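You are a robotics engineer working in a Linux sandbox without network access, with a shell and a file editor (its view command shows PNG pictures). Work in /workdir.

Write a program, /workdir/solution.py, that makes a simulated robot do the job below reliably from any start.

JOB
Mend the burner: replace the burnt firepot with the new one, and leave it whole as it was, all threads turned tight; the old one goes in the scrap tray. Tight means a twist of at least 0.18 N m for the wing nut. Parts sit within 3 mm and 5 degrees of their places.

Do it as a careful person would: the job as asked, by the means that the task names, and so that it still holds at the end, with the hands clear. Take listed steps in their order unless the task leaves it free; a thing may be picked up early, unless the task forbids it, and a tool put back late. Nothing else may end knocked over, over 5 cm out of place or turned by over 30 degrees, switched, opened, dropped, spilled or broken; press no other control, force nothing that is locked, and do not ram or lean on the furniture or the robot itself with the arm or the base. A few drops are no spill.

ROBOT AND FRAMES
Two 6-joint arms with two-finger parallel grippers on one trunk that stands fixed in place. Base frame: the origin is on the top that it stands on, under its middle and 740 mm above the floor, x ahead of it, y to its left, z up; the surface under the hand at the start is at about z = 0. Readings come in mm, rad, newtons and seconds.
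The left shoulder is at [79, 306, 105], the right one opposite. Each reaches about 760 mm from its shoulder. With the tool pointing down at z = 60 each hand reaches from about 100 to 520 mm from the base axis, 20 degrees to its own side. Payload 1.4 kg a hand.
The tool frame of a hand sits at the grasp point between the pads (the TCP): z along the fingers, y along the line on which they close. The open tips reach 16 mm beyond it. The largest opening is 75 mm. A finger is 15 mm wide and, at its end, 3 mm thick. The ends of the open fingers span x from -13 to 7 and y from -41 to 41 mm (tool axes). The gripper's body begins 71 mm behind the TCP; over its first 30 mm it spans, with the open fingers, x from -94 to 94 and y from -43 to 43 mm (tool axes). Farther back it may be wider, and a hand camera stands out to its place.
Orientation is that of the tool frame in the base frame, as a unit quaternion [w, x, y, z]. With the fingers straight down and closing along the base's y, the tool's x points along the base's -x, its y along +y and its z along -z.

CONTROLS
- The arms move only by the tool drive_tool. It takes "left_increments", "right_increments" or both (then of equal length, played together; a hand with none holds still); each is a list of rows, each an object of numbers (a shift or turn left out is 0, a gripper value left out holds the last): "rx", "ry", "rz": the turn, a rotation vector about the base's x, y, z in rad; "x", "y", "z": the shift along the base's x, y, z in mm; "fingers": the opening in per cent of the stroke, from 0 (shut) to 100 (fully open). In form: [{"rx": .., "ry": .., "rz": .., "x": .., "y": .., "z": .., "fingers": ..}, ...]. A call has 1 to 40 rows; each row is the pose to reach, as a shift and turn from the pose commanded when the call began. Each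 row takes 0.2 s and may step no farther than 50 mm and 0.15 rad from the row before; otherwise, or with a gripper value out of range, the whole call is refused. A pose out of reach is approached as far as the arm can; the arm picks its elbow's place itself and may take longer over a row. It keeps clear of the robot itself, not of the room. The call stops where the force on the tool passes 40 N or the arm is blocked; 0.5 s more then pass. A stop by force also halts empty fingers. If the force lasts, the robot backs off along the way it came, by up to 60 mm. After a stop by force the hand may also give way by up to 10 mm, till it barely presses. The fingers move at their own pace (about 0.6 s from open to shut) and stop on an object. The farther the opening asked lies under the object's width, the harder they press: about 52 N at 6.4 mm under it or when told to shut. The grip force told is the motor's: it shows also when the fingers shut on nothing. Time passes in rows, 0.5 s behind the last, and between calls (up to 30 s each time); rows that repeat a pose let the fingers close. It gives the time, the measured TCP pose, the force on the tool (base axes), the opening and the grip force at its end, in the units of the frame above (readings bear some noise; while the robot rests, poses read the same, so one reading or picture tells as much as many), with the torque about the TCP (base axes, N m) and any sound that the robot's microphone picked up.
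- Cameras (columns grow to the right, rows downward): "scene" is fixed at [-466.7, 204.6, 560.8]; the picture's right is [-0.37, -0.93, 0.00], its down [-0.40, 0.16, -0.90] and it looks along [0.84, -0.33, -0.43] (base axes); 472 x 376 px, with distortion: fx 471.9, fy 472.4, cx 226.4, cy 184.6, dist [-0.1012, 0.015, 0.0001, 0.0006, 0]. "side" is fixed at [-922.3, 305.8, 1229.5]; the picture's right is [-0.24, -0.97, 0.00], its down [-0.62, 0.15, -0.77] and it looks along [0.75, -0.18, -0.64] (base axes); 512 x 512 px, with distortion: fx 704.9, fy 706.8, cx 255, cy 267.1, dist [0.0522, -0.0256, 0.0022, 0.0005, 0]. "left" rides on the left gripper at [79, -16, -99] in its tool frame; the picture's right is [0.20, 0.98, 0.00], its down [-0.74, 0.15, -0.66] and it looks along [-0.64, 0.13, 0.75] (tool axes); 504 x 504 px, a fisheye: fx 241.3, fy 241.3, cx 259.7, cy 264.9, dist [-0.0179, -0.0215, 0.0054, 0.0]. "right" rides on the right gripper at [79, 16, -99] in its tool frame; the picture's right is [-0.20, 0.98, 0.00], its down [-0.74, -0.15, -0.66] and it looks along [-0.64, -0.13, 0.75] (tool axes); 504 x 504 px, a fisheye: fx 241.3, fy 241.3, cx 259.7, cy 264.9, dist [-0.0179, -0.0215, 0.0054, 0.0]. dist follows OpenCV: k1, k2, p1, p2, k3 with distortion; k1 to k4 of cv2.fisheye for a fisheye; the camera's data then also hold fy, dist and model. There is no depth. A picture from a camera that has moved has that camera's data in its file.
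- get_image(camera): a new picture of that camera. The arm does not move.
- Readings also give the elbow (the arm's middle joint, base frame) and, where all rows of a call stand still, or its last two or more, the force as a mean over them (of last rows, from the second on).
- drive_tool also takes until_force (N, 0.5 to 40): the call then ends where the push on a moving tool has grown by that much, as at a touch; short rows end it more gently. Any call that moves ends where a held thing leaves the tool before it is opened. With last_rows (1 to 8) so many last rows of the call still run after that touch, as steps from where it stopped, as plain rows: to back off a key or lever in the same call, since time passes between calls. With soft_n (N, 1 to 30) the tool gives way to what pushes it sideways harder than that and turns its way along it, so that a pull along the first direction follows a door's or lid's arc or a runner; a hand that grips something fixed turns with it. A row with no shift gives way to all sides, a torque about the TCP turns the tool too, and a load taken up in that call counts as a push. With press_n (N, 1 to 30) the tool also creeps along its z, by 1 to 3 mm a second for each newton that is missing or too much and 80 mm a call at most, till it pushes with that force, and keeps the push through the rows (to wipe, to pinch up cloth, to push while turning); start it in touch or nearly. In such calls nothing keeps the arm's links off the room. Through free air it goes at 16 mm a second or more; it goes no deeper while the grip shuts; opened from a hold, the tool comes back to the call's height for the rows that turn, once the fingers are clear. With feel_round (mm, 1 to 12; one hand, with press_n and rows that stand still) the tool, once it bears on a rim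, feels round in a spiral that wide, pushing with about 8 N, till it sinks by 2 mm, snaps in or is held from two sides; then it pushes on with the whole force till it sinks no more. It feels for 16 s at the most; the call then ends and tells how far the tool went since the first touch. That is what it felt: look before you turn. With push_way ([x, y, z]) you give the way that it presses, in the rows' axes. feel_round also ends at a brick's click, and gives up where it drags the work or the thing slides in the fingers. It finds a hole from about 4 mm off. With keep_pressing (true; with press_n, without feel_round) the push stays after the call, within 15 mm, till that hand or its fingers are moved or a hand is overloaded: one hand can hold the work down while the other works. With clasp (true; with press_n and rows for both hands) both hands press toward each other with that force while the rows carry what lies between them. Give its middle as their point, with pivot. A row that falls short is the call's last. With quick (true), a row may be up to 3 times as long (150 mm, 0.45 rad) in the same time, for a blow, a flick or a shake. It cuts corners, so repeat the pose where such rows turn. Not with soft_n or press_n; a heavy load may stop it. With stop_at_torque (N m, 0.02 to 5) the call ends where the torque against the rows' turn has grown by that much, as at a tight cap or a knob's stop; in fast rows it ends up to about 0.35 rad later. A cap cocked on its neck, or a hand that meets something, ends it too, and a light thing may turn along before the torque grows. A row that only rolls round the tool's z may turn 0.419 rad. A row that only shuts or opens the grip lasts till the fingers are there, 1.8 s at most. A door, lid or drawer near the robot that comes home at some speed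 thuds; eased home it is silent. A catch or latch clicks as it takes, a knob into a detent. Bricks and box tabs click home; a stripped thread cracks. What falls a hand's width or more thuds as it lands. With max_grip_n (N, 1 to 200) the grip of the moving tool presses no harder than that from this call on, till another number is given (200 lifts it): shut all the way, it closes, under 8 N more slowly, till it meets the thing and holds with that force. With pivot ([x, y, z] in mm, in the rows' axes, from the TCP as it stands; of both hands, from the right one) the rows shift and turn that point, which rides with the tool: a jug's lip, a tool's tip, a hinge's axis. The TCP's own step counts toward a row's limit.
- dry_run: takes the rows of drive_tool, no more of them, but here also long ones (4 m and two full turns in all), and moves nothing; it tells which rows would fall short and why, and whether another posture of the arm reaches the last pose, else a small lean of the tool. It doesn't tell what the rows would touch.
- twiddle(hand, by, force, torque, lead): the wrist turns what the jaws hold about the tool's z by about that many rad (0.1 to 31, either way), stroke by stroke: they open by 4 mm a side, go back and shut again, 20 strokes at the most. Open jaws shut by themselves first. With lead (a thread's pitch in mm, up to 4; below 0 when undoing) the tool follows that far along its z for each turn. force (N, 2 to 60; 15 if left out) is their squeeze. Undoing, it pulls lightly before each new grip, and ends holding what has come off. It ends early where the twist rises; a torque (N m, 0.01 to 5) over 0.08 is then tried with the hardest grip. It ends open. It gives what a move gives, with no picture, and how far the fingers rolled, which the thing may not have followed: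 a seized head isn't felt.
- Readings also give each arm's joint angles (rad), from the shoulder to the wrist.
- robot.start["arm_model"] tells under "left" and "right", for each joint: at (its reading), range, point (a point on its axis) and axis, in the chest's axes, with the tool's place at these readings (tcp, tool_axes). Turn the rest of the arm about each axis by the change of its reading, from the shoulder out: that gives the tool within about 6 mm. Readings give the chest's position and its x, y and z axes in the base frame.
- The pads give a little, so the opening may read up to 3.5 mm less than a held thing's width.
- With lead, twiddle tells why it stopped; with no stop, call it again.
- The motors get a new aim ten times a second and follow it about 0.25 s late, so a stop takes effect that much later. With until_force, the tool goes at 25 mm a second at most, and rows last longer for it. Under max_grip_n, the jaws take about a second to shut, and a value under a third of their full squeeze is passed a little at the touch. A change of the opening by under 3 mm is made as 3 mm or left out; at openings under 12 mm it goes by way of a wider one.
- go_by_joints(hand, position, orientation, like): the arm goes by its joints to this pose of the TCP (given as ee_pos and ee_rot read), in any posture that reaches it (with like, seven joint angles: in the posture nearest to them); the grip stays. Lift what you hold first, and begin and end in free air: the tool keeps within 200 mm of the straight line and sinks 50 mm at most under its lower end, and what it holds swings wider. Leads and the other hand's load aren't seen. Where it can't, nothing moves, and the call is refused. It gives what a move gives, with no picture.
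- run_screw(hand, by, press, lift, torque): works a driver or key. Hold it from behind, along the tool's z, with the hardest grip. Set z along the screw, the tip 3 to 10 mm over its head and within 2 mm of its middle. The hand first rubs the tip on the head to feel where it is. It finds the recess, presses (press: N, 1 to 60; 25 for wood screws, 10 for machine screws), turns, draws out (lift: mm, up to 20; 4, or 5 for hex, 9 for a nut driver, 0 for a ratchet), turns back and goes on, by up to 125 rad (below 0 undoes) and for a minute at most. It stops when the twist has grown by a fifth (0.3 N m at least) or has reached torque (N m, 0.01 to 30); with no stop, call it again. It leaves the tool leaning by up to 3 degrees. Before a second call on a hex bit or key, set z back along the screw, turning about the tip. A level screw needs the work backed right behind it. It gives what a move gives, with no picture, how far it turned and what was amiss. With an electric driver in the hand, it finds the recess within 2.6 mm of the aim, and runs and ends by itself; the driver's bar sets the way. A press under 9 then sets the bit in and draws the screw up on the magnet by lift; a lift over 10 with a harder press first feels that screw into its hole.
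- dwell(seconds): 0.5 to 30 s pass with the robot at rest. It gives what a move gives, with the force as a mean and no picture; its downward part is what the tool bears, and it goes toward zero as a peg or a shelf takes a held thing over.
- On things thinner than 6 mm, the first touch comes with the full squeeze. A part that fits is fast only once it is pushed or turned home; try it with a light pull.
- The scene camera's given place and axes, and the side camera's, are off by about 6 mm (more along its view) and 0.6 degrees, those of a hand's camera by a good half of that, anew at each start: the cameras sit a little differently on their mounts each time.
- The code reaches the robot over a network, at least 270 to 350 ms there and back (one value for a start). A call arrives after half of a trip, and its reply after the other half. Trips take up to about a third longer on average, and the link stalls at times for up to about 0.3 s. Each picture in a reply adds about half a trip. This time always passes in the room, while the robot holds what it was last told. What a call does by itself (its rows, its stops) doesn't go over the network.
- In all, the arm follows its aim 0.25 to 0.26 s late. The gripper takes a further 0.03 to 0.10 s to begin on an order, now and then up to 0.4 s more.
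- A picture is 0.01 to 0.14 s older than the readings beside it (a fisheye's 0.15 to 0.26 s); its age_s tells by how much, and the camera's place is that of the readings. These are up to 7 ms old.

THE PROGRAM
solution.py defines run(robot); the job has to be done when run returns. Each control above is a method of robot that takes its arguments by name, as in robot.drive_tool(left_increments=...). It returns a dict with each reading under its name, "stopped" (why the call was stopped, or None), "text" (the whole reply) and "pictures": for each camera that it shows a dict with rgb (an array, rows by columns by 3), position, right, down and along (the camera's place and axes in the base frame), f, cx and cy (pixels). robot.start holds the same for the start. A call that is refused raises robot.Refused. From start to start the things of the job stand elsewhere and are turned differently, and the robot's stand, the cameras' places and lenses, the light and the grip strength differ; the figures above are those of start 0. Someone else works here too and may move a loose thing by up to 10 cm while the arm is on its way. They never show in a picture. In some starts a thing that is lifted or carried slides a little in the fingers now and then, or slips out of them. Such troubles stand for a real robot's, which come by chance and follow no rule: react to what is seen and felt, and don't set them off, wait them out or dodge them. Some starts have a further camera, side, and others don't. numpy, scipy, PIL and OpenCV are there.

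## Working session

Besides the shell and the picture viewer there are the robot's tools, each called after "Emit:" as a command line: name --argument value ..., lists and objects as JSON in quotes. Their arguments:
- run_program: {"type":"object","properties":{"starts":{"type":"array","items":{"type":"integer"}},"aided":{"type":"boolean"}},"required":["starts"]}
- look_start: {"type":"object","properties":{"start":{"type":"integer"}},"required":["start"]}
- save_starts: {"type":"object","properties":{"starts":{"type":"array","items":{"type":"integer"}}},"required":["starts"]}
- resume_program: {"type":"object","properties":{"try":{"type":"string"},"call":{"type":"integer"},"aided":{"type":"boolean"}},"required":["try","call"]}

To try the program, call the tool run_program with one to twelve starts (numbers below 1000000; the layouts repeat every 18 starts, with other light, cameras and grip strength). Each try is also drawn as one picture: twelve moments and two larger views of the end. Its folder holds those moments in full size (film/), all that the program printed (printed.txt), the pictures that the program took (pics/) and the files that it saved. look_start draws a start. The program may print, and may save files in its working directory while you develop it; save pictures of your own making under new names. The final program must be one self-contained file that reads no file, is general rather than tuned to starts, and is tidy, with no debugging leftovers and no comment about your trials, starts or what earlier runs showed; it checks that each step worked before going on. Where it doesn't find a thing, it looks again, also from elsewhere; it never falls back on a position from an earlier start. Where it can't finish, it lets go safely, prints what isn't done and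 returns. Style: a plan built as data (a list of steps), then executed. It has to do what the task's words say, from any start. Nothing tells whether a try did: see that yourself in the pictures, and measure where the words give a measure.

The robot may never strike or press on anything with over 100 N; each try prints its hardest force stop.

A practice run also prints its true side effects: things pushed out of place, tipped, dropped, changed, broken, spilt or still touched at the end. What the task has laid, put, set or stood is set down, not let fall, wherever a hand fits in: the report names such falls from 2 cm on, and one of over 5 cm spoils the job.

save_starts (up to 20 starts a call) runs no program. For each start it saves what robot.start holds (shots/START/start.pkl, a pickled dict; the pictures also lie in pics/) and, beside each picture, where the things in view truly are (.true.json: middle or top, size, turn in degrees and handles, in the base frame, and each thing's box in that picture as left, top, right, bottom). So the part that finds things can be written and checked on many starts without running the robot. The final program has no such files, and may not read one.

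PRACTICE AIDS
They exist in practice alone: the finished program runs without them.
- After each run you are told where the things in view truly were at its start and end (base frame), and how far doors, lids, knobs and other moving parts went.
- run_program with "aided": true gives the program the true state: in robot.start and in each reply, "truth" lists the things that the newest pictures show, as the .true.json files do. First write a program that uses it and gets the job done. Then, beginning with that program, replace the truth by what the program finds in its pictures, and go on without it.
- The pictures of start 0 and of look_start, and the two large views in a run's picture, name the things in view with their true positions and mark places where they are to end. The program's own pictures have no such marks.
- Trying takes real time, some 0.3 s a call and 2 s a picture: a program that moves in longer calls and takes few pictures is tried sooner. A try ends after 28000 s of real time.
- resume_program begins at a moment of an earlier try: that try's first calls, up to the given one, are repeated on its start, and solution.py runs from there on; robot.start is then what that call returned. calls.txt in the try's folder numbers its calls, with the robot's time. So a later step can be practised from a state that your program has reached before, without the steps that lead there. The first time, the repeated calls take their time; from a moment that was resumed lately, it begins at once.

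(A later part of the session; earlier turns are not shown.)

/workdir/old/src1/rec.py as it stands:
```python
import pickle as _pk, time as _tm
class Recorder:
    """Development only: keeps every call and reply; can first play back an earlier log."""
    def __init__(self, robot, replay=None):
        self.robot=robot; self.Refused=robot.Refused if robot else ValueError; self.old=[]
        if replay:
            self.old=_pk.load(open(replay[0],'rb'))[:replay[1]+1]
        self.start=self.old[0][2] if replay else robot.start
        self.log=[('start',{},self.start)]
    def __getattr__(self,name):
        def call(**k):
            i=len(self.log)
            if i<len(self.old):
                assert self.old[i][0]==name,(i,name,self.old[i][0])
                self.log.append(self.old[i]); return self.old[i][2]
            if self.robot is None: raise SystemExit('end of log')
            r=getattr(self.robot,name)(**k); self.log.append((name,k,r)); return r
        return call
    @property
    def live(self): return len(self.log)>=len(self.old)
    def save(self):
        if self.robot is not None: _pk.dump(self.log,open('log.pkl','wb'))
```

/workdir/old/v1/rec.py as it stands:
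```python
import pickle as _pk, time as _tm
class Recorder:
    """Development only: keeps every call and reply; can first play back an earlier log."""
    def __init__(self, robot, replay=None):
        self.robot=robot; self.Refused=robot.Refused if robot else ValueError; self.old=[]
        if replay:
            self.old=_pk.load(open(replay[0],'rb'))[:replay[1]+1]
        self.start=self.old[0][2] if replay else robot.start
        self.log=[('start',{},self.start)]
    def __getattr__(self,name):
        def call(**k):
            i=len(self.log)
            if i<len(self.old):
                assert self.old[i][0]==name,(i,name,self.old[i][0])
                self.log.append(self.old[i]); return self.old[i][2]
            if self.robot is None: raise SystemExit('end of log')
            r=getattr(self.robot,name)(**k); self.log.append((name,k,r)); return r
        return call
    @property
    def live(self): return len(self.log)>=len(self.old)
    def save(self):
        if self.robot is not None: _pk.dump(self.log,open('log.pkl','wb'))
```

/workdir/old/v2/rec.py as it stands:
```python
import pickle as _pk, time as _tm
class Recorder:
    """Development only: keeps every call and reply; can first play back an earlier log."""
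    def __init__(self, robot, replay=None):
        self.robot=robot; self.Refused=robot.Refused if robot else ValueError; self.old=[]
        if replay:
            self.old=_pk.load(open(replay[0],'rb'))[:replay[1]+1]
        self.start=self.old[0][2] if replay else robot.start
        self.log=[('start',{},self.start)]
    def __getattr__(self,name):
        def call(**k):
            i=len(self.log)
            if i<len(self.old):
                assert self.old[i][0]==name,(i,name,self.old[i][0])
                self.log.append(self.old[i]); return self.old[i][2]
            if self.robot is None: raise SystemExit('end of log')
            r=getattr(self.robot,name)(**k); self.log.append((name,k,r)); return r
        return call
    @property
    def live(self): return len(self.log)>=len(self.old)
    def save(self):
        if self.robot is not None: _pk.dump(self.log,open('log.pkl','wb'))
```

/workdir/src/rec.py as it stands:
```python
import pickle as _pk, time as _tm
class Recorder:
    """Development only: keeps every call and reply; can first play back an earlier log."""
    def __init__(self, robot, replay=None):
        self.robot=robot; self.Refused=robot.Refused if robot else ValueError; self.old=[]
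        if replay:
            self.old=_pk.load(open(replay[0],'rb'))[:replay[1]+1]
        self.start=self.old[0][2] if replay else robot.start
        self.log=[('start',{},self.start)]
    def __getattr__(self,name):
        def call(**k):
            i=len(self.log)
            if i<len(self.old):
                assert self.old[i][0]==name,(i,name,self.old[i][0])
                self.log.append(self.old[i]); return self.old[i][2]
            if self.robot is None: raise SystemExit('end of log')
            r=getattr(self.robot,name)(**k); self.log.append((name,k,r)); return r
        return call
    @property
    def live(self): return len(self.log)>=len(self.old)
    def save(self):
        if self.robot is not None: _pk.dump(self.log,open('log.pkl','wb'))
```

```bash
cd /workdir && ls && wc -l src/* && cat build.sh
```

```text
build.sh
dev.py
fake.py
fake2.py
old
pics
replay.py
runs
shots
show_truth.py
solution.py
src
start0
true7.pkl
true8.pkl
u1.py
u7.py
w1.py
w5.py
w6.py
   253 src/a_geom.py
   136 src/b_fit.py
    81 src/c_arm.py
    89 src/d_models.py
   250 src/e_hand.py
   252 src/f_room.py
   351 src/g_sight.py
   626 src/h_job.py
    45 src/i_plan.py
    22 src/rec.py
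   100 src/z_dev.py
  2205 total
#!/bin/bash
# usage: build.sh final | build.sh dev [run n] | build.sh to FILE
cd /workdir
core() { first=1; for f in src/[a-i]_*.py; do [ $first ] || { echo; echo; }; first=; cat $f; done; }
if [ "$1" = final ]; then core > solution.py; exit; fi
if [ -n "$2" ]; then R="REPLAY=('/workdir/runs/$2/log.pkl',$3)"; else R="REPLAY=None"; fi
(core; cat src/rec.py; echo "$R"; echo "DROPS=${DROPS:-None}"; cat src/z_dev.py) > solution.py
```

```bash
cd /workdir && cat src/a_*.py src/b_*.py
```

```text
import itertools
from collections import namedtuple

import cv2
import numpy as np
from scipy import ndimage
from scipy.linalg import block_diag
from scipy.spatial import ConvexHull
from scipy.spatial.transform import Rotation

# ---------------------------------------------------------------- frames

UP = np.array([0.0, 0.0, 1.0])
DOWN = np.diag([-1.0, 1.0, -1.0])


def turn(vector):
    return cv2.Rodrigues(np.array(vector, float))[0]


def turn_of(matrix):
    return Rotation.from_matrix(matrix[:3, :3]).as_rotvec()


def spin(angle):
    c, s = np.cos(angle), np.sin(angle)
    return np.array([[c, -s, 0], [s, c, 0], [0, 0, 1.0]])


def frame(place=(0, 0, 0), axes=None):
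    out = np.eye(4)
    out[:3, 3] = place
    if axes is not None:
        out[:3, :3] = axes
    return out


def flat(x, y, yaw, z=0.0):
    return frame((x, y, z), spin(yaw))


def inv(pose):
    return frame(-pose[:3, :3].T @ pose[:3, 3], pose[:3, :3].T)


def raised(pose, height):
    return frame((0, 0, height)) @ pose


def withdrawn(tool, distance):
    """A tool's pose drawn back, as nearly upward as the planes of its fingers allow."""
    across = tool[:3, 1]
    return frame(distance * unit(UP - across * across[2])) @ tool


def carry(pose, points):
    return np.asarray(points, float) @ pose[:3, :3].T + pose[:3, 3]


def yaw_of(pose):
    return np.arctan2(pose[1, 0], pose[0, 0])


def wrap(angle, period=2 * np.pi):
    return (angle + period / 2) % period - period / 2


def first(items):
    return items[0]


def norm(vector):
    return float(np.linalg.norm(vector))


def unit(vectors):
    vectors = np.asarray(vectors, float)
    return vectors / np.maximum(np.linalg.norm(vectors, axis=-1, keepdims=True), 1e-9)


def nudged(pose, step):
    """The pose shifted by step[:3] and turned by step[3:], both in its own axes."""
    return pose @ frame(step[:3], turn(step[3:]))


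def apart(pose, other):
    """The step that leads from pose to other, in the axes of pose."""
    step = inv(pose) @ other
    return np.r_[step[:3, 3], turn_of(step)]


def between(pose, other, share):
    return nudged(pose, apart(pose, other) * share)


def tilt_of(pose):
    return np.arccos(np.clip(pose[2, 2], -1, 1))


# ---------------------------------------------------------------- pictures

class Picture:
    """One picture with its lens; pose is the camera's frame as the robot tells it."""

    def __init__(self, data):
        self.rgb = np.ascontiguousarray(data["rgb"], np.uint8)
        axes = np.array([data["right"], data["down"], data["along"]], float).T
        self.pose = frame(data["position"], Rotation.from_matrix(axes).as_matrix())
        self.focal = np.array([data["f"], data.get("fy", data["f"])], float)
        self.middle = np.array([data["cx"], data["cy"]], float)
        self.dist = np.r_[np.array(data.get("dist", []), float), np.zeros(5)][:5]
        self.fisheye = data.get("model") == "fisheye"
        self.height, self.width = self.rgb.shape[:2]
        self.light = cv2.GaussianBlur((self.rgb.astype(np.float32) / 255) ** 1.4, (0, 0), 0.6)
        self.tone = 255 * np.sqrt(self.light + 0.002)

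    def pixels(self, points):
        """Pixels of points given in the camera's frame."""
        x, y, z = np.moveaxis(np.asarray(points, float), -1, 0)
        k = self.dist
        if self.fisheye:
            r = np.maximum(np.hypot(x, y), 1e-9)
            a = np.minimum(np.arctan2(r, z), 2.0)
            s = a * (1 + a ** 2 * (k[0] + a ** 2 * (k[1] + a ** 2 * (k[2] + a ** 2 * k[3])))) / r
            u, v = x * s, y * s
        else:
            z = np.maximum(z, 0.6 * np.hypot(x, y) + 1e-6)
            x, y = x / z, y / z
            q = x * x + y * y
            s = 1 + q * (k[0] + q * (k[1] + q * k[4]))
            u = x * s + 2 * k[2] * x * y + k[3] * (q + 2 * x * x)
            v = y * s + 2 * k[3] * x * y + k[2] * (q + 2 * y * y)
        return np.stack([u, v], -1) * self.focal + self.middle

    def rays(self, pixels):
        """Unit rays, in the camera's frame, through these pixels."""
        want = (np.asarray(pixels, float) - self.middle) / self.focal
        guess = want.copy()
        for _ in range(8):
            a = np.maximum(np.linalg.norm(guess, axis=-1, keepdims=True), 1e-9)
            if self.fisheye:
                ray = np.concatenate([guess / a * np.sin(a), np.cos(a)], -1)
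            else:
                ray = unit(np.concatenate([guess, np.ones_like(a)], -1))
            guess += want - (self.pixels(ray) - self.middle) / self.focal
        return ray

    def inside(self, pixels, margin=3):
        u, v = np.moveaxis(pixels, -1, 0)
        ok = (u > margin) & (v > margin) & (u < self.width - 1 - margin) & (v < self.height - 1 - margin)
        if self.fisheye:
            ok &= np.linalg.norm(pixels - self.middle, axis=-1) < 1.05 * self.focal[0] - margin
        return ok


def sample(image, pixels):
    """Interpolated values of an image at an array of pixels."""
    spots = np.ascontiguousarray(pixels, np.float32).reshape(-1, 2)
    count = len(spots)
    spots = np.concatenate([spots, np.zeros((-count % 512 + 512 * (count == 0), 2), np.float32)])
    values = cv2.remap(image, spots.reshape(-1, 512, 2), None, cv2.INTER_LINEAR, borderMode=cv2.BORDER_REPLICATE)
    return values.reshape(len(spots), -1)[:count].reshape(pixels.shape[:-1] + image.shape[2:])


# ---------------------------------------------------------------- shapes

class Shape:
    """Convex solids that hide things, and points along the edges that show in a picture."""

    def __init__(self, gap=3.0):
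        self.gap = gap
        self.solids = []
        self.corners = []
        self.edges = np.zeros((0, 13))

    def edge(self, a, b, faces=None, ends=0.0):
        """An edge from a to b; with the normals of its two faces it shows only as an outline."""
        a, b = np.array(a, float), np.array(b, float)
        length = norm(b - a)
        count = max(1, int(round(length / self.gap)))
        points = a + np.outer((np.arange(count) + 0.5) / count, b - a)
        rest = np.r_[(b - a) / length, np.zeros(6) if faces is None else np.ravel(faces), length / count]
        self.edges = np.vstack([self.edges, np.c_[points, np.tile(rest, (count, 1))]])

    def loop(self, points):
        for a, b in zip(points, np.roll(points, -1, 0)):
            self.edge(a, b)

    def solid(self, points, drawn=True, sharp=0.9):
        hull = ConvexHull(np.array(points, float))
        planes = hull.equations
        self.solids.append(planes[np.unique(np.round(planes, 4), axis=0, return_index=True)[1]])
        self.corners.append(hull.points[hull.vertices])
        for i, neighbours in enumerate(hull.neighbors if drawn else []):
            for k, j in enumerate(neighbours):
                bend = np.arccos(np.clip(planes[i, :3] @ planes[j, :3], -1, 1))
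                if j > i and bend > 0.02:
                    a, b = hull.points[np.delete(hull.simplices[i], k)]
                    self.edge(a, b, None if bend > sharp else planes[[i, j], :3])
        return self

    def add(self, other, pose=np.eye(4), drawn=True):
        axes = pose[:3, :3]
        for planes, corners in zip(other.solids, other.corners):
            normals = planes[:, :3] @ axes.T
            self.solids.append(np.c_[normals, planes[:, 3] - normals @ pose[:3, 3]])
            self.corners.append(carry(pose, corners))
        if drawn:
            e = other.edges
            moved = [carry(pose, e[:, :3])] + [e[:, i:i + 3] @ axes.T for i in (3, 6, 9)] + [e[:, 12:]]
            self.edges = np.vstack([self.edges, np.hstack(moved)])
        return self

    def hides(self, eye, points, grow=-0.15):
        """Which of the points lie in or behind the solids, grown by so many mm, as seen from the eye."""
        rays = np.asarray(points - eye, np.float32).T
        hidden = np.zeros(len(points), bool)
        for planes in self.solids:
            start = (planes[:, :3] @ eye + planes[:, 3] - grow).astype(np.float32)
            slope = planes[:, :3].astype(np.float32) @ rays + np.float32(1e-12)
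            at = -start[:, None] / slope
            hidden |= np.where(slope < 0, at, 0).max(0).clip(0) < np.where(slope > 0, at, 1).min(0).clip(None, 1)
        return hidden

    def showing(self, eye):
        """The edge points that can be seen from the eye, given in the shape's frame."""
        e = self.edges
        view = e[:, :3] - eye
        e = e[(view * e[:, 6:9]).sum(1) * (view * e[:, 9:12]).sum(1) <= 0]
        return e[~self.hides(eye, e[:, :3])]


def ring(length, width, radius, z, steps=4):
    """A rectangle with round corners, about the z axis."""
    points = []
    for k, (sx, sy) in enumerate([(1, 1), (-1, 1), (-1, -1), (1, -1)]):
        for a in (k + np.linspace(0, 1, steps + 1 if radius else 1)) * np.pi / 2:
            points.append([sx * (length / 2 - radius) + radius * np.cos(a),
                           sy * (width / 2 - radius) + radius * np.sin(a), z])
    return np.array(points)


def disc(radius, z, steps=16):
    a = np.arange(steps) * 2 * np.pi / steps
    return np.c_[radius * np.cos(a), radius * np.sin(a), np.full(steps, z)]


def block(length, width, low, high, radius=0):
    return np.vstack([ring(length, width, radius, low), ring(length, width, radius, high)])


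def rod(radius, low, high, steps=16):
    return np.vstack([disc(radius, low, steps), disc(radius, high, steps)])
# ---------------------------------------------------------------- fitting shapes to pictures

def doubt(shift, tilt, about=(0, 0, 0)):
    """Covariance of a pose step: shifts in mm, and turns in degrees about a point."""
    shift = np.broadcast_to(shift, 3)
    tilt = np.radians(np.broadcast_to(tilt, 3))
    ways = [np.r_[a * s, 0, 0, 0] for a, s in zip(np.eye(3), shift)]
    ways += [np.r_[np.cross(about, a), a] * t for a, t in zip(np.eye(3), tilt)]
    return np.array(ways).T @ np.array(ways) + np.diag([1e-4] * 3 + [1e-9] * 3)


def unhidden(points, screens):
    """Which points of the camera's frame no screen hides; a screen is a shape, its pose and a margin."""
    keep = np.ones(len(points), bool)
    for screen, place, grow in screens:
        back = inv(place)
        keep[keep] = ~screen.hides(back[:3, 3], carry(back, points[keep]), grow)
    return keep


def edges_in_view(picture, shape, pose, screens):
    """The edge points of a shape that show at this pose in the camera's frame."""
    edges = shape.showing(inv(pose)[:3, 3])
    edges = edges[picture.inside(picture.pixels(carry(pose, edges[:, :3])))]
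    return edges[unhidden(carry(pose, edges[:, :3]), screens)]


def outline(picture, edges, pose):
    """The pixels of edge points, the edges' normals there, and a weight for the length that each stands for."""
    pixels = picture.pixels(carry(pose, edges[:, :3]))
    along = picture.pixels(carry(pose, edges[:, :3] + edges[:, 3:6] * edges[:, 12:])) - pixels
    return pixels, unit(along)[:, ::-1] * [1, -1], np.minimum(np.linalg.norm(along, axis=1), 6) / 4


def edge_profiles(picture, pixels, normals, offsets):
    """How sharply the colour changes along each normal, and the factor that turns this into contrast."""
    spots = pixels[:, None] + normals[:, None] * offsets[None, :, None]
    across, along = normals[:, None] * 0.6, normals[:, None, ::-1] * [0.9, -0.9]
    ahead, behind = (sum(sample(picture.light, spots + side * across + k * along) for k in (-1, 0, 1)) / 3
                     for side in (1, -1))
    return np.linalg.norm(ahead - behind, axis=-1), 106 / np.sqrt((ahead + behind).mean(-1) / 2 + 0.002)


def edge_maps(picture):
    """For eight directions, how likely an edge across that direction is at each pixel."""
    if not hasattr(picture, "maps"):
        gx, gy = (cv2.Sobel(picture.tone, cv2.CV_32F, i, 1 - i, scale=0.125) for i in (1, 0))
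        whole = np.sqrt((gx ** 2 + gy ** 2).sum(-1)) + 1e-3
        picture.maps = []
        for a in np.arange(8) * np.pi / 8:
            part = np.linalg.norm(gx * np.cos(a) + gy * np.sin(a), axis=-1)
            likely = (part / whole) ** 6 * part ** 2 / (part ** 2 + 60)
            picture.maps.append(cv2.GaussianBlur(likely.astype(np.float32), (0, 0), 1.2))
    return picture.maps


def best_shifts(picture, pixels, normals, weights, reach, count):
    """The shifts of an outline, in pixels, at which it lies best on the picture's edges, each with its merit."""
    maps = [np.pad(m, reach) for m in edge_maps(picture)]
    total = np.zeros((2 * reach + 1,) * 2, np.float32)
    ways = np.round(np.arctan2(normals[:, 1], normals[:, 0]) * 8 / np.pi).astype(int) % 8
    for (u, v), way, weight in zip(np.round(pixels).astype(int), ways, weights):
        total += weight * maps[way][v:v + 2 * reach + 1, u:u + 2 * reach + 1]
    rows, columns = np.nonzero(total == cv2.dilate(total, np.ones((5, 5))))
    order = np.argsort(-total[rows, columns])[:count]
    return zip(np.c_[columns[order], rows[order]] - reach, total[rows, columns][order] - 0.12 * weights.sum())


def slopes(picture, pose, points):
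    """Change of the points' pixels with a step of the pose."""
    base = picture.pixels(carry(pose, points))
    sizes = [0.05] * 3 + [0.0005] * 3
    return np.stack([(picture.pixels(carry(nudged(pose, s * w), points)) - base) / s
                     for s, w in zip(sizes, np.eye(6))], -1)


def nearest_edges(picture, pixels, normals, spread):
    """Offset of the likeliest edge along each normal, and the trust in it."""
    offsets = np.arange(-2.5 * spread - 1, 2.5 * spread + 1.01, 0.5)
    p, gain = edge_profiles(picture, pixels, normals, offsets)
    left, mid, right = p[:, :-2], p[:, 1:-1], p[:, 2:]
    at = offsets[1:-1] + 0.25 * (left - right) / np.minimum(left - 2 * mid + right, -1e-9)
    peak = (mid >= left) & (mid > right)
    power = (mid * gain[:, 1:-1]) ** 2
    likely = np.where(peak, power / (power + 50) * np.exp(-0.5 * (np.where(peak, at, 0) / spread) ** 2), 0)
    total = likely.sum(1)
    return (likely * np.where(peak, at, 0)).sum(1) / (total + 1e-9), likely.max(1)


class Fit:
    """A shape's pose in the camera's frame, with the share and number of its edge points that match."""

    def __init__(self, pose, share=0.0, count=0.0, cost=0.0, cover=None):
        self.pose, self.share, self.count, self.cost, self.cover = pose, share, count, cost, cover
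        self.colour = 1.0
        self.merit = count - 0.25 * count / max(share, 0.01) - 0.5 * cost


def settle(picture, shape, pose, guess, cover, screens=()):
    """Draw a shape's edges on to the nearest ones in the picture; guess and cover are the prior."""
    stiff = np.linalg.inv(cover)
    for spreads in ((3, 2, 2, 1.4), (1.4, 1, 1, 0.7, 0.7)):
        edges = edges_in_view(picture, shape, pose, screens)
        if len(edges) < 8:
            return Fit(pose)
        for spread in spreads:
            pixels, normals, weights = outline(picture, edges, pose)
            offsets, trust = nearest_edges(picture, pixels, normals, spread)
            rows = np.einsum("ni,nij->nj", normals, slopes(picture, pose, edges[:, :3]))
            heft = weights * trust / (trust + 0.15) / spread ** 2
            known = rows.T @ (rows * heft[:, None]) + stiff
            pose = nudged(pose, np.linalg.solve(known, rows.T @ (heft * offsets) - stiff @ apart(guess, pose)))
    pixels, normals, weights = outline(picture, edges, pose)
    count = weights @ nearest_edges(picture, pixels, normals, 0.8)[1]
    off = apart(guess, pose)
    return Fit(pose, count / weights.sum(), count, off @ stiff @ off, np.linalg.inv(known))


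def likely_fits(picture, shape, guesses, cover, screens, reach, tries):
    """Fits of a shape whose picture may lie up to reach pixels from where one of the guesses puts it."""
    starts = []
    for guess in guesses:
        edges = edges_in_view(picture, shape, guess, screens)
        if len(edges) < 8:
            continue
        rows = slopes(picture, guess, edges[:, :3]).reshape(-1, 6) * 2 / np.sqrt(len(edges))
        gain = np.linalg.solve(rows.T @ rows + np.linalg.inv(cover), rows.T * 2 / np.sqrt(len(edges)))
        for shift, merit in best_shifts(picture, *outline(picture, edges, guess), reach, 2):
            starts.append((merit, nudged(guess, gain @ np.tile(shift, len(edges))), guess))
    starts.sort(key=lambda start: -start[0])
    return [settle(picture, shape, pose, guess, cover, screens) for _, pose, guess in starts[:tries]]


def locate(picture, shape, guesses, cover, screens=(), reach=12, tries=3):
    fits = likely_fits(picture, shape, guesses, cover, screens, reach, tries)
    return max(fits, key=lambda fit: fit.merit, default=Fit(np.eye(4)))
```

```bash
cd /workdir && cat src/c_*.py src/d_*.py src/e_*.py
```

```text
# ---------------------------------------------------------------- the arms' geometry

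JOINT_AXES = (2, 1, 1, 1, 0, 2)
JOINT_STEPS = np.array([[0, 0, 0], [20, 0, 0], [0, 0, 264], [245, 0, 60], [0, 0, -74], [0, 0, 0.0]])
TCP_STEP = np.array([-44, 0, -166.3])
JOINT_ZEROS = np.array([0, 0, 1, 1, 1, 0]) * np.pi / 2

# Balls that cover the arm, as link, x, y, z and radius; link 6 is the tool.
ARM_BALLS = np.array(
    [[1, 0, 0, z, 43] for z in (30, 90, 150, 210, 264)] + [[2, x, 0, 58, 43] for x in (20, 75, 130, 190, 245)]
    + [[3, 0, 0, -60, 46], [3, 45, 0, -74, 42], [3, 70, 0, -74, 42]]
    + [[6, -44, 0, -135, 40], [6, -44, 0, -98, 40], [6, 10, 0, -122, 14], [6, 45, 0, -113, 14], [6, 79, 0, -104, 24]]
    + [[6, x, y, -76, 21] for x in (-78, -44, -10) for y in (-32, 0, 32)], float)

# Points on a finger, from the corners of its tip, knee and root, and balls over the rest; y counts from its pad.
FINGER_CORNERS = np.array([[[7.3, 0, 16], [7.3, 3, 16], [-3.6, 0, 16], [-3.6, 3, 16]],
                           [[7.7, 0, -13], [7.8, 7.6, -13], [-28, 0, -13], [-24, 7, -13]],
                           [[8, 0, -43], [8, 20, -43], [-55, 0, -43], [-48, 19, -43]]])
FINGER_POINTS = np.vstack([*np.linspace(*FINGER_CORNERS[:2], 4), *np.linspace(*FINGER_CORNERS[1:], 3)[1:]])
FINGER_BALLS = np.vstack([np.c_[FINGER_POINTS, np.zeros(len(FINGER_POINTS))],
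                          [[-52, 12, -62, 16], [-28, 12, -60, 16], [-5, 14, -62, 16]]])


def finger_balls(opening):
    one = FINGER_BALLS + [0, opening / 2, 0, 0]
    return np.vstack([one, one * [1, -1, 1, 1]])


class Linkage:
    """One arm's kinematics; its six angles turn about the base's z, y, y, y, x and z when all are zero."""

    def __init__(self, start, side):
        model = start["arm_model"][side]
        self.foot = frame(start["chest position"], np.array(start["chest axes"], float).T) @ frame(
            np.r_[model["point"][0][:2], 0])
        mirror = np.sign(model["axis"][0][2])
        self.signs = np.array([mirror, 1, 1, 1, -mirror, -mirror])
        self.low, self.high = np.sort([self.angles(ends) for ends in np.array(model["range"]).T], 0)

    def angles(self, readings):
        return (np.delete(np.array(readings, float), 2) - JOINT_ZEROS) * self.signs

    def links(self, angles):
        """The frame of each joint, then the tool's, for one posture or an array of them."""
        out = [self.foot]
        for step, axis, angle in zip(JOINT_STEPS, JOINT_AXES, np.moveaxis(angles, -1, 0)):
            i, j = (axis + 1) % 3, (axis + 2) % 3
            link = np.tile(frame(step), np.shape(angle) + (1, 1))
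            link[..., i, i] = link[..., j, j] = np.cos(angle)
            link[..., j, i], link[..., i, j] = np.sin(angle), -np.sin(angle)
            out.append(out[-1] @ link)
        return np.stack(out[1:] + [out[-1] @ frame(TCP_STEP, DOWN)], -3)

    def tool(self, angles):
        return self.links(angles)[..., 6, :, :]

    def solve(self, pose):
        """The angles for a tool pose, elbow up, and how far (rad) the elbow is from its full stretch."""
        local = inv(self.foot) @ pose
        axes = local[:3, :3] @ DOWN
        wrist = local[:3, 3] - axes @ TCP_STEP
        swing = np.arctan2(wrist[1], wrist[0])
        rest = spin(-swing) @ axes
        pitch = np.arctan2(rest[0, 2], rest[2, 2])
        out = np.hypot(wrist[0], wrist[1]) - JOINT_STEPS[1, 0] - JOINT_STEPS[4, 2] * np.sin(pitch)
        up = wrist[2] - JOINT_STEPS[4, 2] * np.cos(pitch)
        upper, lower, span = norm(JOINT_STEPS[2]), norm(JOINT_STEPS[3]), np.hypot(out, up)
        bend = np.arccos(np.clip((span ** 2 - upper ** 2 - lower ** 2) / (2 * upper * lower), -1, 1))
        shoulder = np.arctan2(out, up) - np.arctan2(lower * np.sin(bend), upper + lower * np.cos(bend))
        elbow = bend - np.arctan2(JOINT_STEPS[3, 0], JOINT_STEPS[3, 2])
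        angles = np.array([swing, shoulder, elbow, pitch - shoulder - elbow,
                           -np.arcsin(np.clip(rest[1, 2], -1, 1)), np.arctan2(rest[1, 0], rest[1, 1])])
        return angles, (upper + lower - 12 - span) / 100

    def room(self, angles):
        return np.minimum(angles - self.low, self.high - angles).min(-1)

    def balls(self, angles, balls):
        """The middles of these balls at one posture or an array of them."""
        links = self.links(angles)[..., balls[:, 0].astype(int), :3, :]
        return np.einsum("...nij,nj->...ni", links[..., :3], balls[:, 1:4]) + links[..., 3]
# ---------------------------------------------------------------- the things of the job (mm)

BASE_TOP, POT_SEAT, BAR_SEAT, NUT_SEAT, STUD_TOP, STUD_X = 50.0, 22.0, 82.0, 87.0, 95.0, 68.0
POT_HEIGHT, TRAY_FLOOR, PAD, PITCH = 60.0, 4.0, 10.0, 1.0
LEAFLET_FOOT, LEAFLET_CARD = (420.0, 193.0), np.array([[-96.5, 0.0], [46.0, 264.0]])


def base_shape():
    """The burner's base with its pocket, the pillars, the studs, and room for its air tube on either side."""
    shape = Shape().solid(block(180, 104, 0, POT_SEAT), drawn=False)
    shape.edges = Shape().solid(block(180, 104, 0, BASE_TOP)).edges
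    shape.loop(ring(84.5, 48.4, 0, BASE_TOP + 0.2))
    for side in (-1, 1):
        x = side * STUD_X
        shape.solid(block(180, 28, 0, BASE_TOP) + [0, side * 38, 0], drawn=False)
        shape.solid(block(48, 104, 0, BASE_TOP) + [side * 66, 0, 0], drawn=False)
        shape.solid(block(36, 32, 6, 43) + [0, side * 66, 0], drawn=False)
        shape.solid(rod(7.8, BASE_TOP, BAR_SEAT, 6) + [x, 0, 0], sharp=1.3)
        shape.solid(rod(2.5, BAR_SEAT, STUD_TOP, 8) + [x, 0, 0], drawn=False)
    return shape


def pot_shape():
    shape = Shape().solid(block(90, 54, 28, POT_HEIGHT, 8)).solid(block(80, 44, 0, 28, 4))
    shape.loop(ring(84, 48, 6, POT_HEIGHT + 0.2))
    return shape


def bar_shape():
    shape = Shape().solid(block(164, 28, 0, 5))
    shape.solid(np.vstack([ring(52, 24, 0, 5.1), ring(32, 24, 0, 20)]), sharp=0.6)
    for x in (-STUD_X, STUD_X):
        shape.loop(disc(4, 5.2, 8) + [x, 0, 0])
    return shape


def finger_shape(gap):
    """Both fingers at this opening and the gripper's body, in the tool's frame."""
    shape = Shape(2.0)
    for side in (-1, 1):
        def at(*points):
            return (np.array(points, float) + [0, gap / 2, 0]) * [1, side, 1]
        tip = [[7, 0.1, 15], [7.5, 2.8, 15], [-3.6, 0.1, 15], [-3.6, 2.8, 15]]
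        knee = [[7.7, 0, -13], [7.8, 7.6, -13], [-16.3, 0.1, 0.5], [-28, 1, -13], [-24, 7, -13]]
        root = [[8, 0, -43], [7.9, 19.9, -42.6], [-43.5, 2, -29.5], [-66, 2, -56], [-60, 25, -56], [8, 27, -60],
                [8, 0, -60]]
        shape.solid(at(*tip, *knee), drawn=False)
        shape.solid(at(*knee, *root), drawn=False)
        shape.solid(at([8, 0, -58], [8, 28, -58], [-66, 0, -56], [-66, 28, -56], [-20, 0, -90], [-20, 26, -90],
                       [-66, 0, -90]), drawn=False)
        for a, b in ((tip[0], tip[1]), (tip[1], knee[1]), (knee[1], root[1])):
            shape.edge(*at(a, b))
        for a, b in ((tip[0], tip[2]), (tip[2], knee[2]), (knee[2], root[2])):
            shape.edge(*at(a, b), faces=[[-0.7, 0, 0.7], [0, -side, 0]])
    shape.solid(block(84, 100, -200, -66) - [44, 0, 0], drawn=False)
    return shape


def nut_shape():
    shape = Shape(1.5).solid(np.vstack([disc(7.0, 0), disc(7.4, 10.8)]))
    shape.loop(disc(3.75, 10.8, 12))
    wing = [(5.5, 1), (12.2, 5.4), (18.7, 14.7), (17.3, 21.2), (14.7, 22.4), (9.7, 21.4), (5.5, 8.7)]
    for side in (-1, 1):
        shape.solid([[side * r, y, z] for r, z in wing for y in (-2.0, 2.0)], sharp=1.3)
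    return shape


def tray_shape():
    shape = Shape(4.0).solid(block(124, 94, 0, TRAY_FLOOR, 8), drawn=False)
    shape.loop(ring(130, 100, 10, 22))
    shape.loop(ring(124, 94, 7, 22))
    return shape


def leaflet_shape():
    """A card that leans back over its foot and two ribs."""
    shape = Shape().solid(block(*LEAFLET_FOOT, 0, 2), drawn=False)
    shape.solid([[x, y + back, z] for x in (-210, 210) for y, z in LEAFLET_CARD for back in (0, 3)], drawn=False)
    return shape.solid([[x, y, z] for x in (-128, 128) for y, z in ((-90, 2), (80, 2), (5, 183))], drawn=False)


def stand_shape():
    """The mast between the arms, and the arms' feet."""
    shape = Shape().solid(rod(52, 0, 125, 8), drawn=False)
    shape.solid(np.vstack([disc(26, 100, 8), disc(26, 650, 8) - [185, 0, 0]]), drawn=False)
    for y in (-300, 300):
        shape.solid(block(90, 210, 0, 6) + [60, y, 0], drawn=False)
        shape.solid(rod(48, 0, 100, 8) + [60, y, 0], drawn=False)
    return shape
# ---------------------------------------------------------------- what is known

class Trouble(Exception):
    """A step didn't go as planned."""


class Belief:
    """A Kalman filter; its users each own a part of the mean."""

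    def __init__(self):
        self.mean, self.cover = np.zeros(0), np.zeros((0, 0))

    def add(self, spread):
        self.mean = np.r_[self.mean, np.zeros(len(spread))]
        self.cover = block_diag(self.cover, np.diag(np.square(spread)))
        return np.arange(len(self.mean))[-len(spread):]

    def loosen(self, part, cover):
        self.cover[np.ix_(part, part)] += cover

    def fade(self, part, keep, spread):
        """Forget a share of what is known of a part whose own spread is given."""
        self.mean[part] *= keep
        self.cover[part] *= keep
        self.cover[:, part] *= keep
        self.loosen(part, np.diag(np.square(spread)) * (1 - keep ** 2))

    def slope(self, pose_at, part):
        """How a pose that depends on this part of the mean changes with it."""
        pose, slope = pose_at(self.mean), np.zeros((6, len(self.mean)))
        for i in part:
            slope[:, i] = apart(pose, pose_at(self.mean + 1e-4 * (np.arange(len(self.mean)) == i))) * 1e4
        return slope

    def surprise(self, slope, off, noise):
        return off @ np.linalg.solve(slope @ self.cover @ slope.T + noise, off)

    def learn(self, slope, off, noise):
        gain = self.cover @ slope.T @ np.linalg.inv(slope @ self.cover @ slope.T + noise)
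        self.mean = self.mean + gain @ off
        self.cover = self.cover - gain @ slope @ self.cover
        self.cover = (self.cover + self.cover.T) / 2


# ---------------------------------------------------------------- one arm, its hand and its camera

FRICTION = np.array([0.0045, 0.0095, 0.0095, 0.005, 0.006, 0.007])
BACKLASH = np.array([0.003, 0.0008, 0.0005, 0.001, 0.0013, 0.001])
JITTER = np.array([0.6] * 3 + [0.002] * 3)
ERRORS = np.r_[np.radians([1.3, 1.1, 1.0, 1.8, 1.6, 2.5]), 1.0, 0.6, 1.2, [0.003] * 3]
STROKE = 75.0


def paced(count):
    """Shares of a way for rows that start and end gently; none is longer than 1 / count."""
    steps = np.r_[0.4, 0.75, np.ones(max(count - 2, 0)), 0.65, 0.3] if count > 2 else np.ones(count)
    return np.cumsum(steps) / steps.sum()


class Hand:
    """Moves one arm and keeps an estimate of where its fingers truly are.

    The shared belief holds what sets the true tool apart from the read one: an offset for each joint,
    a fixed step at the tool, and a step that changes with the posture. The hand itself follows what sets
    the readings apart from the commands: each joint's friction, backlash and sag."""

    def __init__(self, robot, side, belief):
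        self.robot, self.side, self.belief = robot, side, belief
        self.linkage = Linkage(robot.start, side)
        self.geared = self.linkage.angles(robot.start[side + "_joint angles"])
        self.take(robot.start)
        self.command = self.linkage.tool(self.angles)
        self.opening = self.gap
        self.load = None
        self.sag = np.zeros(6)
        self.mount = inv(self.command) @ Picture(robot.start["pictures"][side]).pose
        self.part = belief.add(np.r_[ERRORS, JITTER])
        belief.mean[self.part[[2, 3, 6]]] = -0.01, 0.015, -0.7

    def take(self, reply):
        self.reply = reply
        self.angles = self.linkage.angles(reply[self.side + "_joint angles"])
        self.geared = np.clip(self.geared, self.angles - BACKLASH, self.angles + BACKLASH)
        self.force = np.array(reply[self.side + "_force"], float)
        self.torque = np.array(reply[self.side + "_ft_torque"], float)
        self.gap = float(reply[self.side + "_finger_gap"])

    def pose_at(self, mean, angles=None):
        errors = mean[self.part]
        angles = self.geared if angles is None else angles
        return nudged(self.linkage.tool(angles + errors[:6]), errors[6:12] + errors[12:])

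    @property
    def tool(self):
        return self.pose_at(self.belief.mean)

    @property
    def burden(self):
        """Balls that cover the load, in the tool's frame."""
        return self.load.load(self.load.local) if self.load else None

    def solve(self, pose):
        """The readings at which the tool truly has this pose, and their distance from the joints' ends."""
        errors = self.belief.mean[self.part]
        angles, stretch = self.linkage.solve(pose @ inv(nudged(np.eye(4), errors[6:12] + errors[12:])))
        angles = angles - errors[:6]
        return angles, min(self.linkage.room(angles), stretch)

    def leaning(self, pose, most=1.0, room=0.04):
        """The pose, leant outward as little as is needed to reach it."""
        about = np.cross(unit((pose[:3, 3] - self.linkage.foot[:3, 3]) * [1, 1, 0]), UP)
        for lean in np.arange(0, most + 0.01, 0.02):
            leant = frame(pose[:3, 3], turn(about * lean) @ pose[:3, :3])
            if self.solve(leant)[1] > room:
                return leant
        return pose

    def balls(self, angles, opening=None, load=None):
        """Middles and radii of the balls that cover arm, fingers and load, at one posture or an array of them."""
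        at_tool = np.vstack([finger_balls(self.gap if opening is None else opening)] + ([] if load is None else [load]))
        balls = np.vstack([ARM_BALLS, np.c_[np.full(len(at_tool), 6), at_tool]])
        return self.linkage.balls(angles + self.belief.mean[self.part[:6]], balls), balls[:, 4]

    # -- moving

    def aims(self, goals):
        """Joint aims that lead past these goals by the joints' friction, and the readings expected at the end."""
        last, lead = self.angles, self.linkage.solve(self.command)[0] + self.sag - self.angles
        lead = np.clip(lead, -1.4 * FRICTION, 1.4 * FRICTION)
        aims, geared = [], self.geared
        for goal in goals:
            moving, way = np.abs(goal - geared) > 0.0012, np.sign(goal - geared)
            lead = np.where(moving, way * FRICTION, lead * 0.5)
            geared, last = np.where(moving, goal, geared), np.where(moving, goal + way * BACKLASH, last)
            aims.append(np.clip(last + lead - self.sag, self.linkage.low + 0.004, self.linkage.high - 0.004))
        return aims, last

    def send(self, poses, opening=None, quick=False, **options):
        """Command these poses, one to a row where the step allows it; tells why the call stopped, or None."""
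        rows, last = [], self.command
        for pose in poses:
            step = apart(last, pose)
            count = int(max(norm(step[:3]) / 49, norm(step[3:]) / 0.147) / (3 if quick else 1)) + 1
            rows += [between(last, pose, (k + 1) / count) for k in range(count)]
            last = pose
        if opening is not None:
            self.opening = opening
        if quick:
            options["quick"] = True
        before = self.angles
        for first in range(0, len(rows), 40):
            increments = []
            for pose in rows[first:first + 40]:
                step = np.r_[pose[:3, 3] - self.command[:3, 3], turn_of(pose[:3, :3] @ self.command[:3, :3].T)]
                increments.append(dict(zip(("x", "y", "z", "rx", "ry", "rz"), map(float, step))))
                if opening is not None:
                    increments[-1]["fingers"] = float(np.clip(100 * opening / STROKE, 0, 100))
            self.take(self.robot.drive_tool(**{self.side + "_increments": increments}, **options))
            self.command = pose
            if self.reply["stopped"]:
                self.command = self.linkage.tool(self.angles)
                break
        moved = np.abs(self.angles - before) @ [1, 1, 1, 0.5, 0.5, 0.3]
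        self.belief.fade(self.part[12:], np.exp(-np.sqrt(20 * moved)), JITTER)
        self.belief.loosen(self.part[:12], np.diag(0.001 * moved * ERRORS ** 2))
        return self.reply["stopped"]

    def drive(self, goals, opening=None, free=True, wait=0, **options):
        """Lead the readings along joint goals; in free air, learn from where they end."""
        aims, expected = self.aims(goals)
        stopped = self.send([self.command] * wait + list(self.linkage.tool(np.array(aims))), opening, **options)
        if free and not stopped:
            off = self.angles - expected
            self.sag += np.clip(off - 0.75 * np.clip(off, -0.7 * FRICTION, 0.7 * FRICTION), -0.015, 0.015)
        return stopped

    def line(self, pose, step=30.0, origin=None):
        """Joint goals along the straight way to a pose."""
        origin = self.tool if origin is None else origin
        way = apart(origin, pose)
        count = int(max(norm(way[:3]) / step, norm(way[3:]) / 0.11)) + 1
        return [self.solve(between(origin, pose, share))[0] for share in paced(count)]

    def arc(self, origin, goal, step=42.0, swing=0.25):
        """Joint goals along the even turn of all joints from one posture to another."""
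        poses = self.linkage.tool(np.linspace(origin, goal, 9))
        steps = np.array([apart(a, b) for a, b in zip(poses, poses[1:])]) * 8
        count = max(np.linalg.norm(steps[:, :3], axis=1).max() / step, np.linalg.norm(steps[:, 3:], axis=1).max() / swing)
        return [origin + (goal - origin) * share for share in paced(int(count) + 1)]

    def miss(self, pose):
        """How far the tool is from a pose, in mm; its height counts less than its place and turn."""
        tool = self.tool
        return norm(np.r_[(pose[:3, 3] - tool[:3, 3]) * [1, 1, 0.5], 45 * apart(tool, pose)[3:]])

    def go(self, goals, opening=None, **options):
        if self.drive(goals, opening, **options):
            raise Trouble("the %s arm was %s" % (self.side, self.reply["stopped"]))

    def reach(self, pose, within=1.2, step=20.0, tries=4, free=True):
        """Go straight to a pose, and trim till the tool is within so many mm of it."""
        for _ in range(tries):
            if self.miss(pose) < within:
                break
            self.go(self.line(pose, step), free=free)

    def rise(self, height, step=15.0, free=True):
        pose = (raised if self.load else withdrawn)(self.tool, height)
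        self.go(self.line(self.leaning(pose, room=0.02), step), free=free)

    def lower(self, pose, heights):
        """Aim at these heights over a pose, till the tool bears on something; gives the height it is at."""
        for height in heights:
            stopped = self.drive(self.line(raised(pose, height), 5), free=False)
            if stopped or self.tool[2, 3] - pose[2, 3] > height + 5:
                break
        return self.tool[2, 3] - pose[2, 3]

    def grip(self, opening):
        self.send([self.command] * 2, opening)

    def let_go(self, opening):
        """Stop pushing, then open."""
        self.drive([self.geared] * 2, free=False)
        self.grip(opening)
        self.load = None

    def holds(self, thing):
        return abs(self.gap - thing.lie.hold.width) < 2.5

    # -- looking

    def frame_picture(self, data):
        """A picture of this hand's camera, tied to the posture and the opening at which it was taken."""
        picture, angles = Picture(data), self.geared
        picture.part = self.part
        picture.pose_at = lambda mean: self.pose_at(mean, angles) @ self.mount
        picture.fingers = finger_shape(self.gap)
        picture.hand = self
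        return picture

    def look(self):
        return self.frame_picture(self.robot.get_image(camera=self.side)["pictures"][self.side])

    def find_mount(self, picture):
        """Set the camera's place on the hand from the fingers in its picture."""
        fit = locate(picture, picture.fingers, [inv(self.mount)], doubt(3.5, 0.2, self.mount[:3, 3]), reach=18)
        if fit.share > 0.6:
            self.mount = inv(fit.pose)
        return fit.share
```

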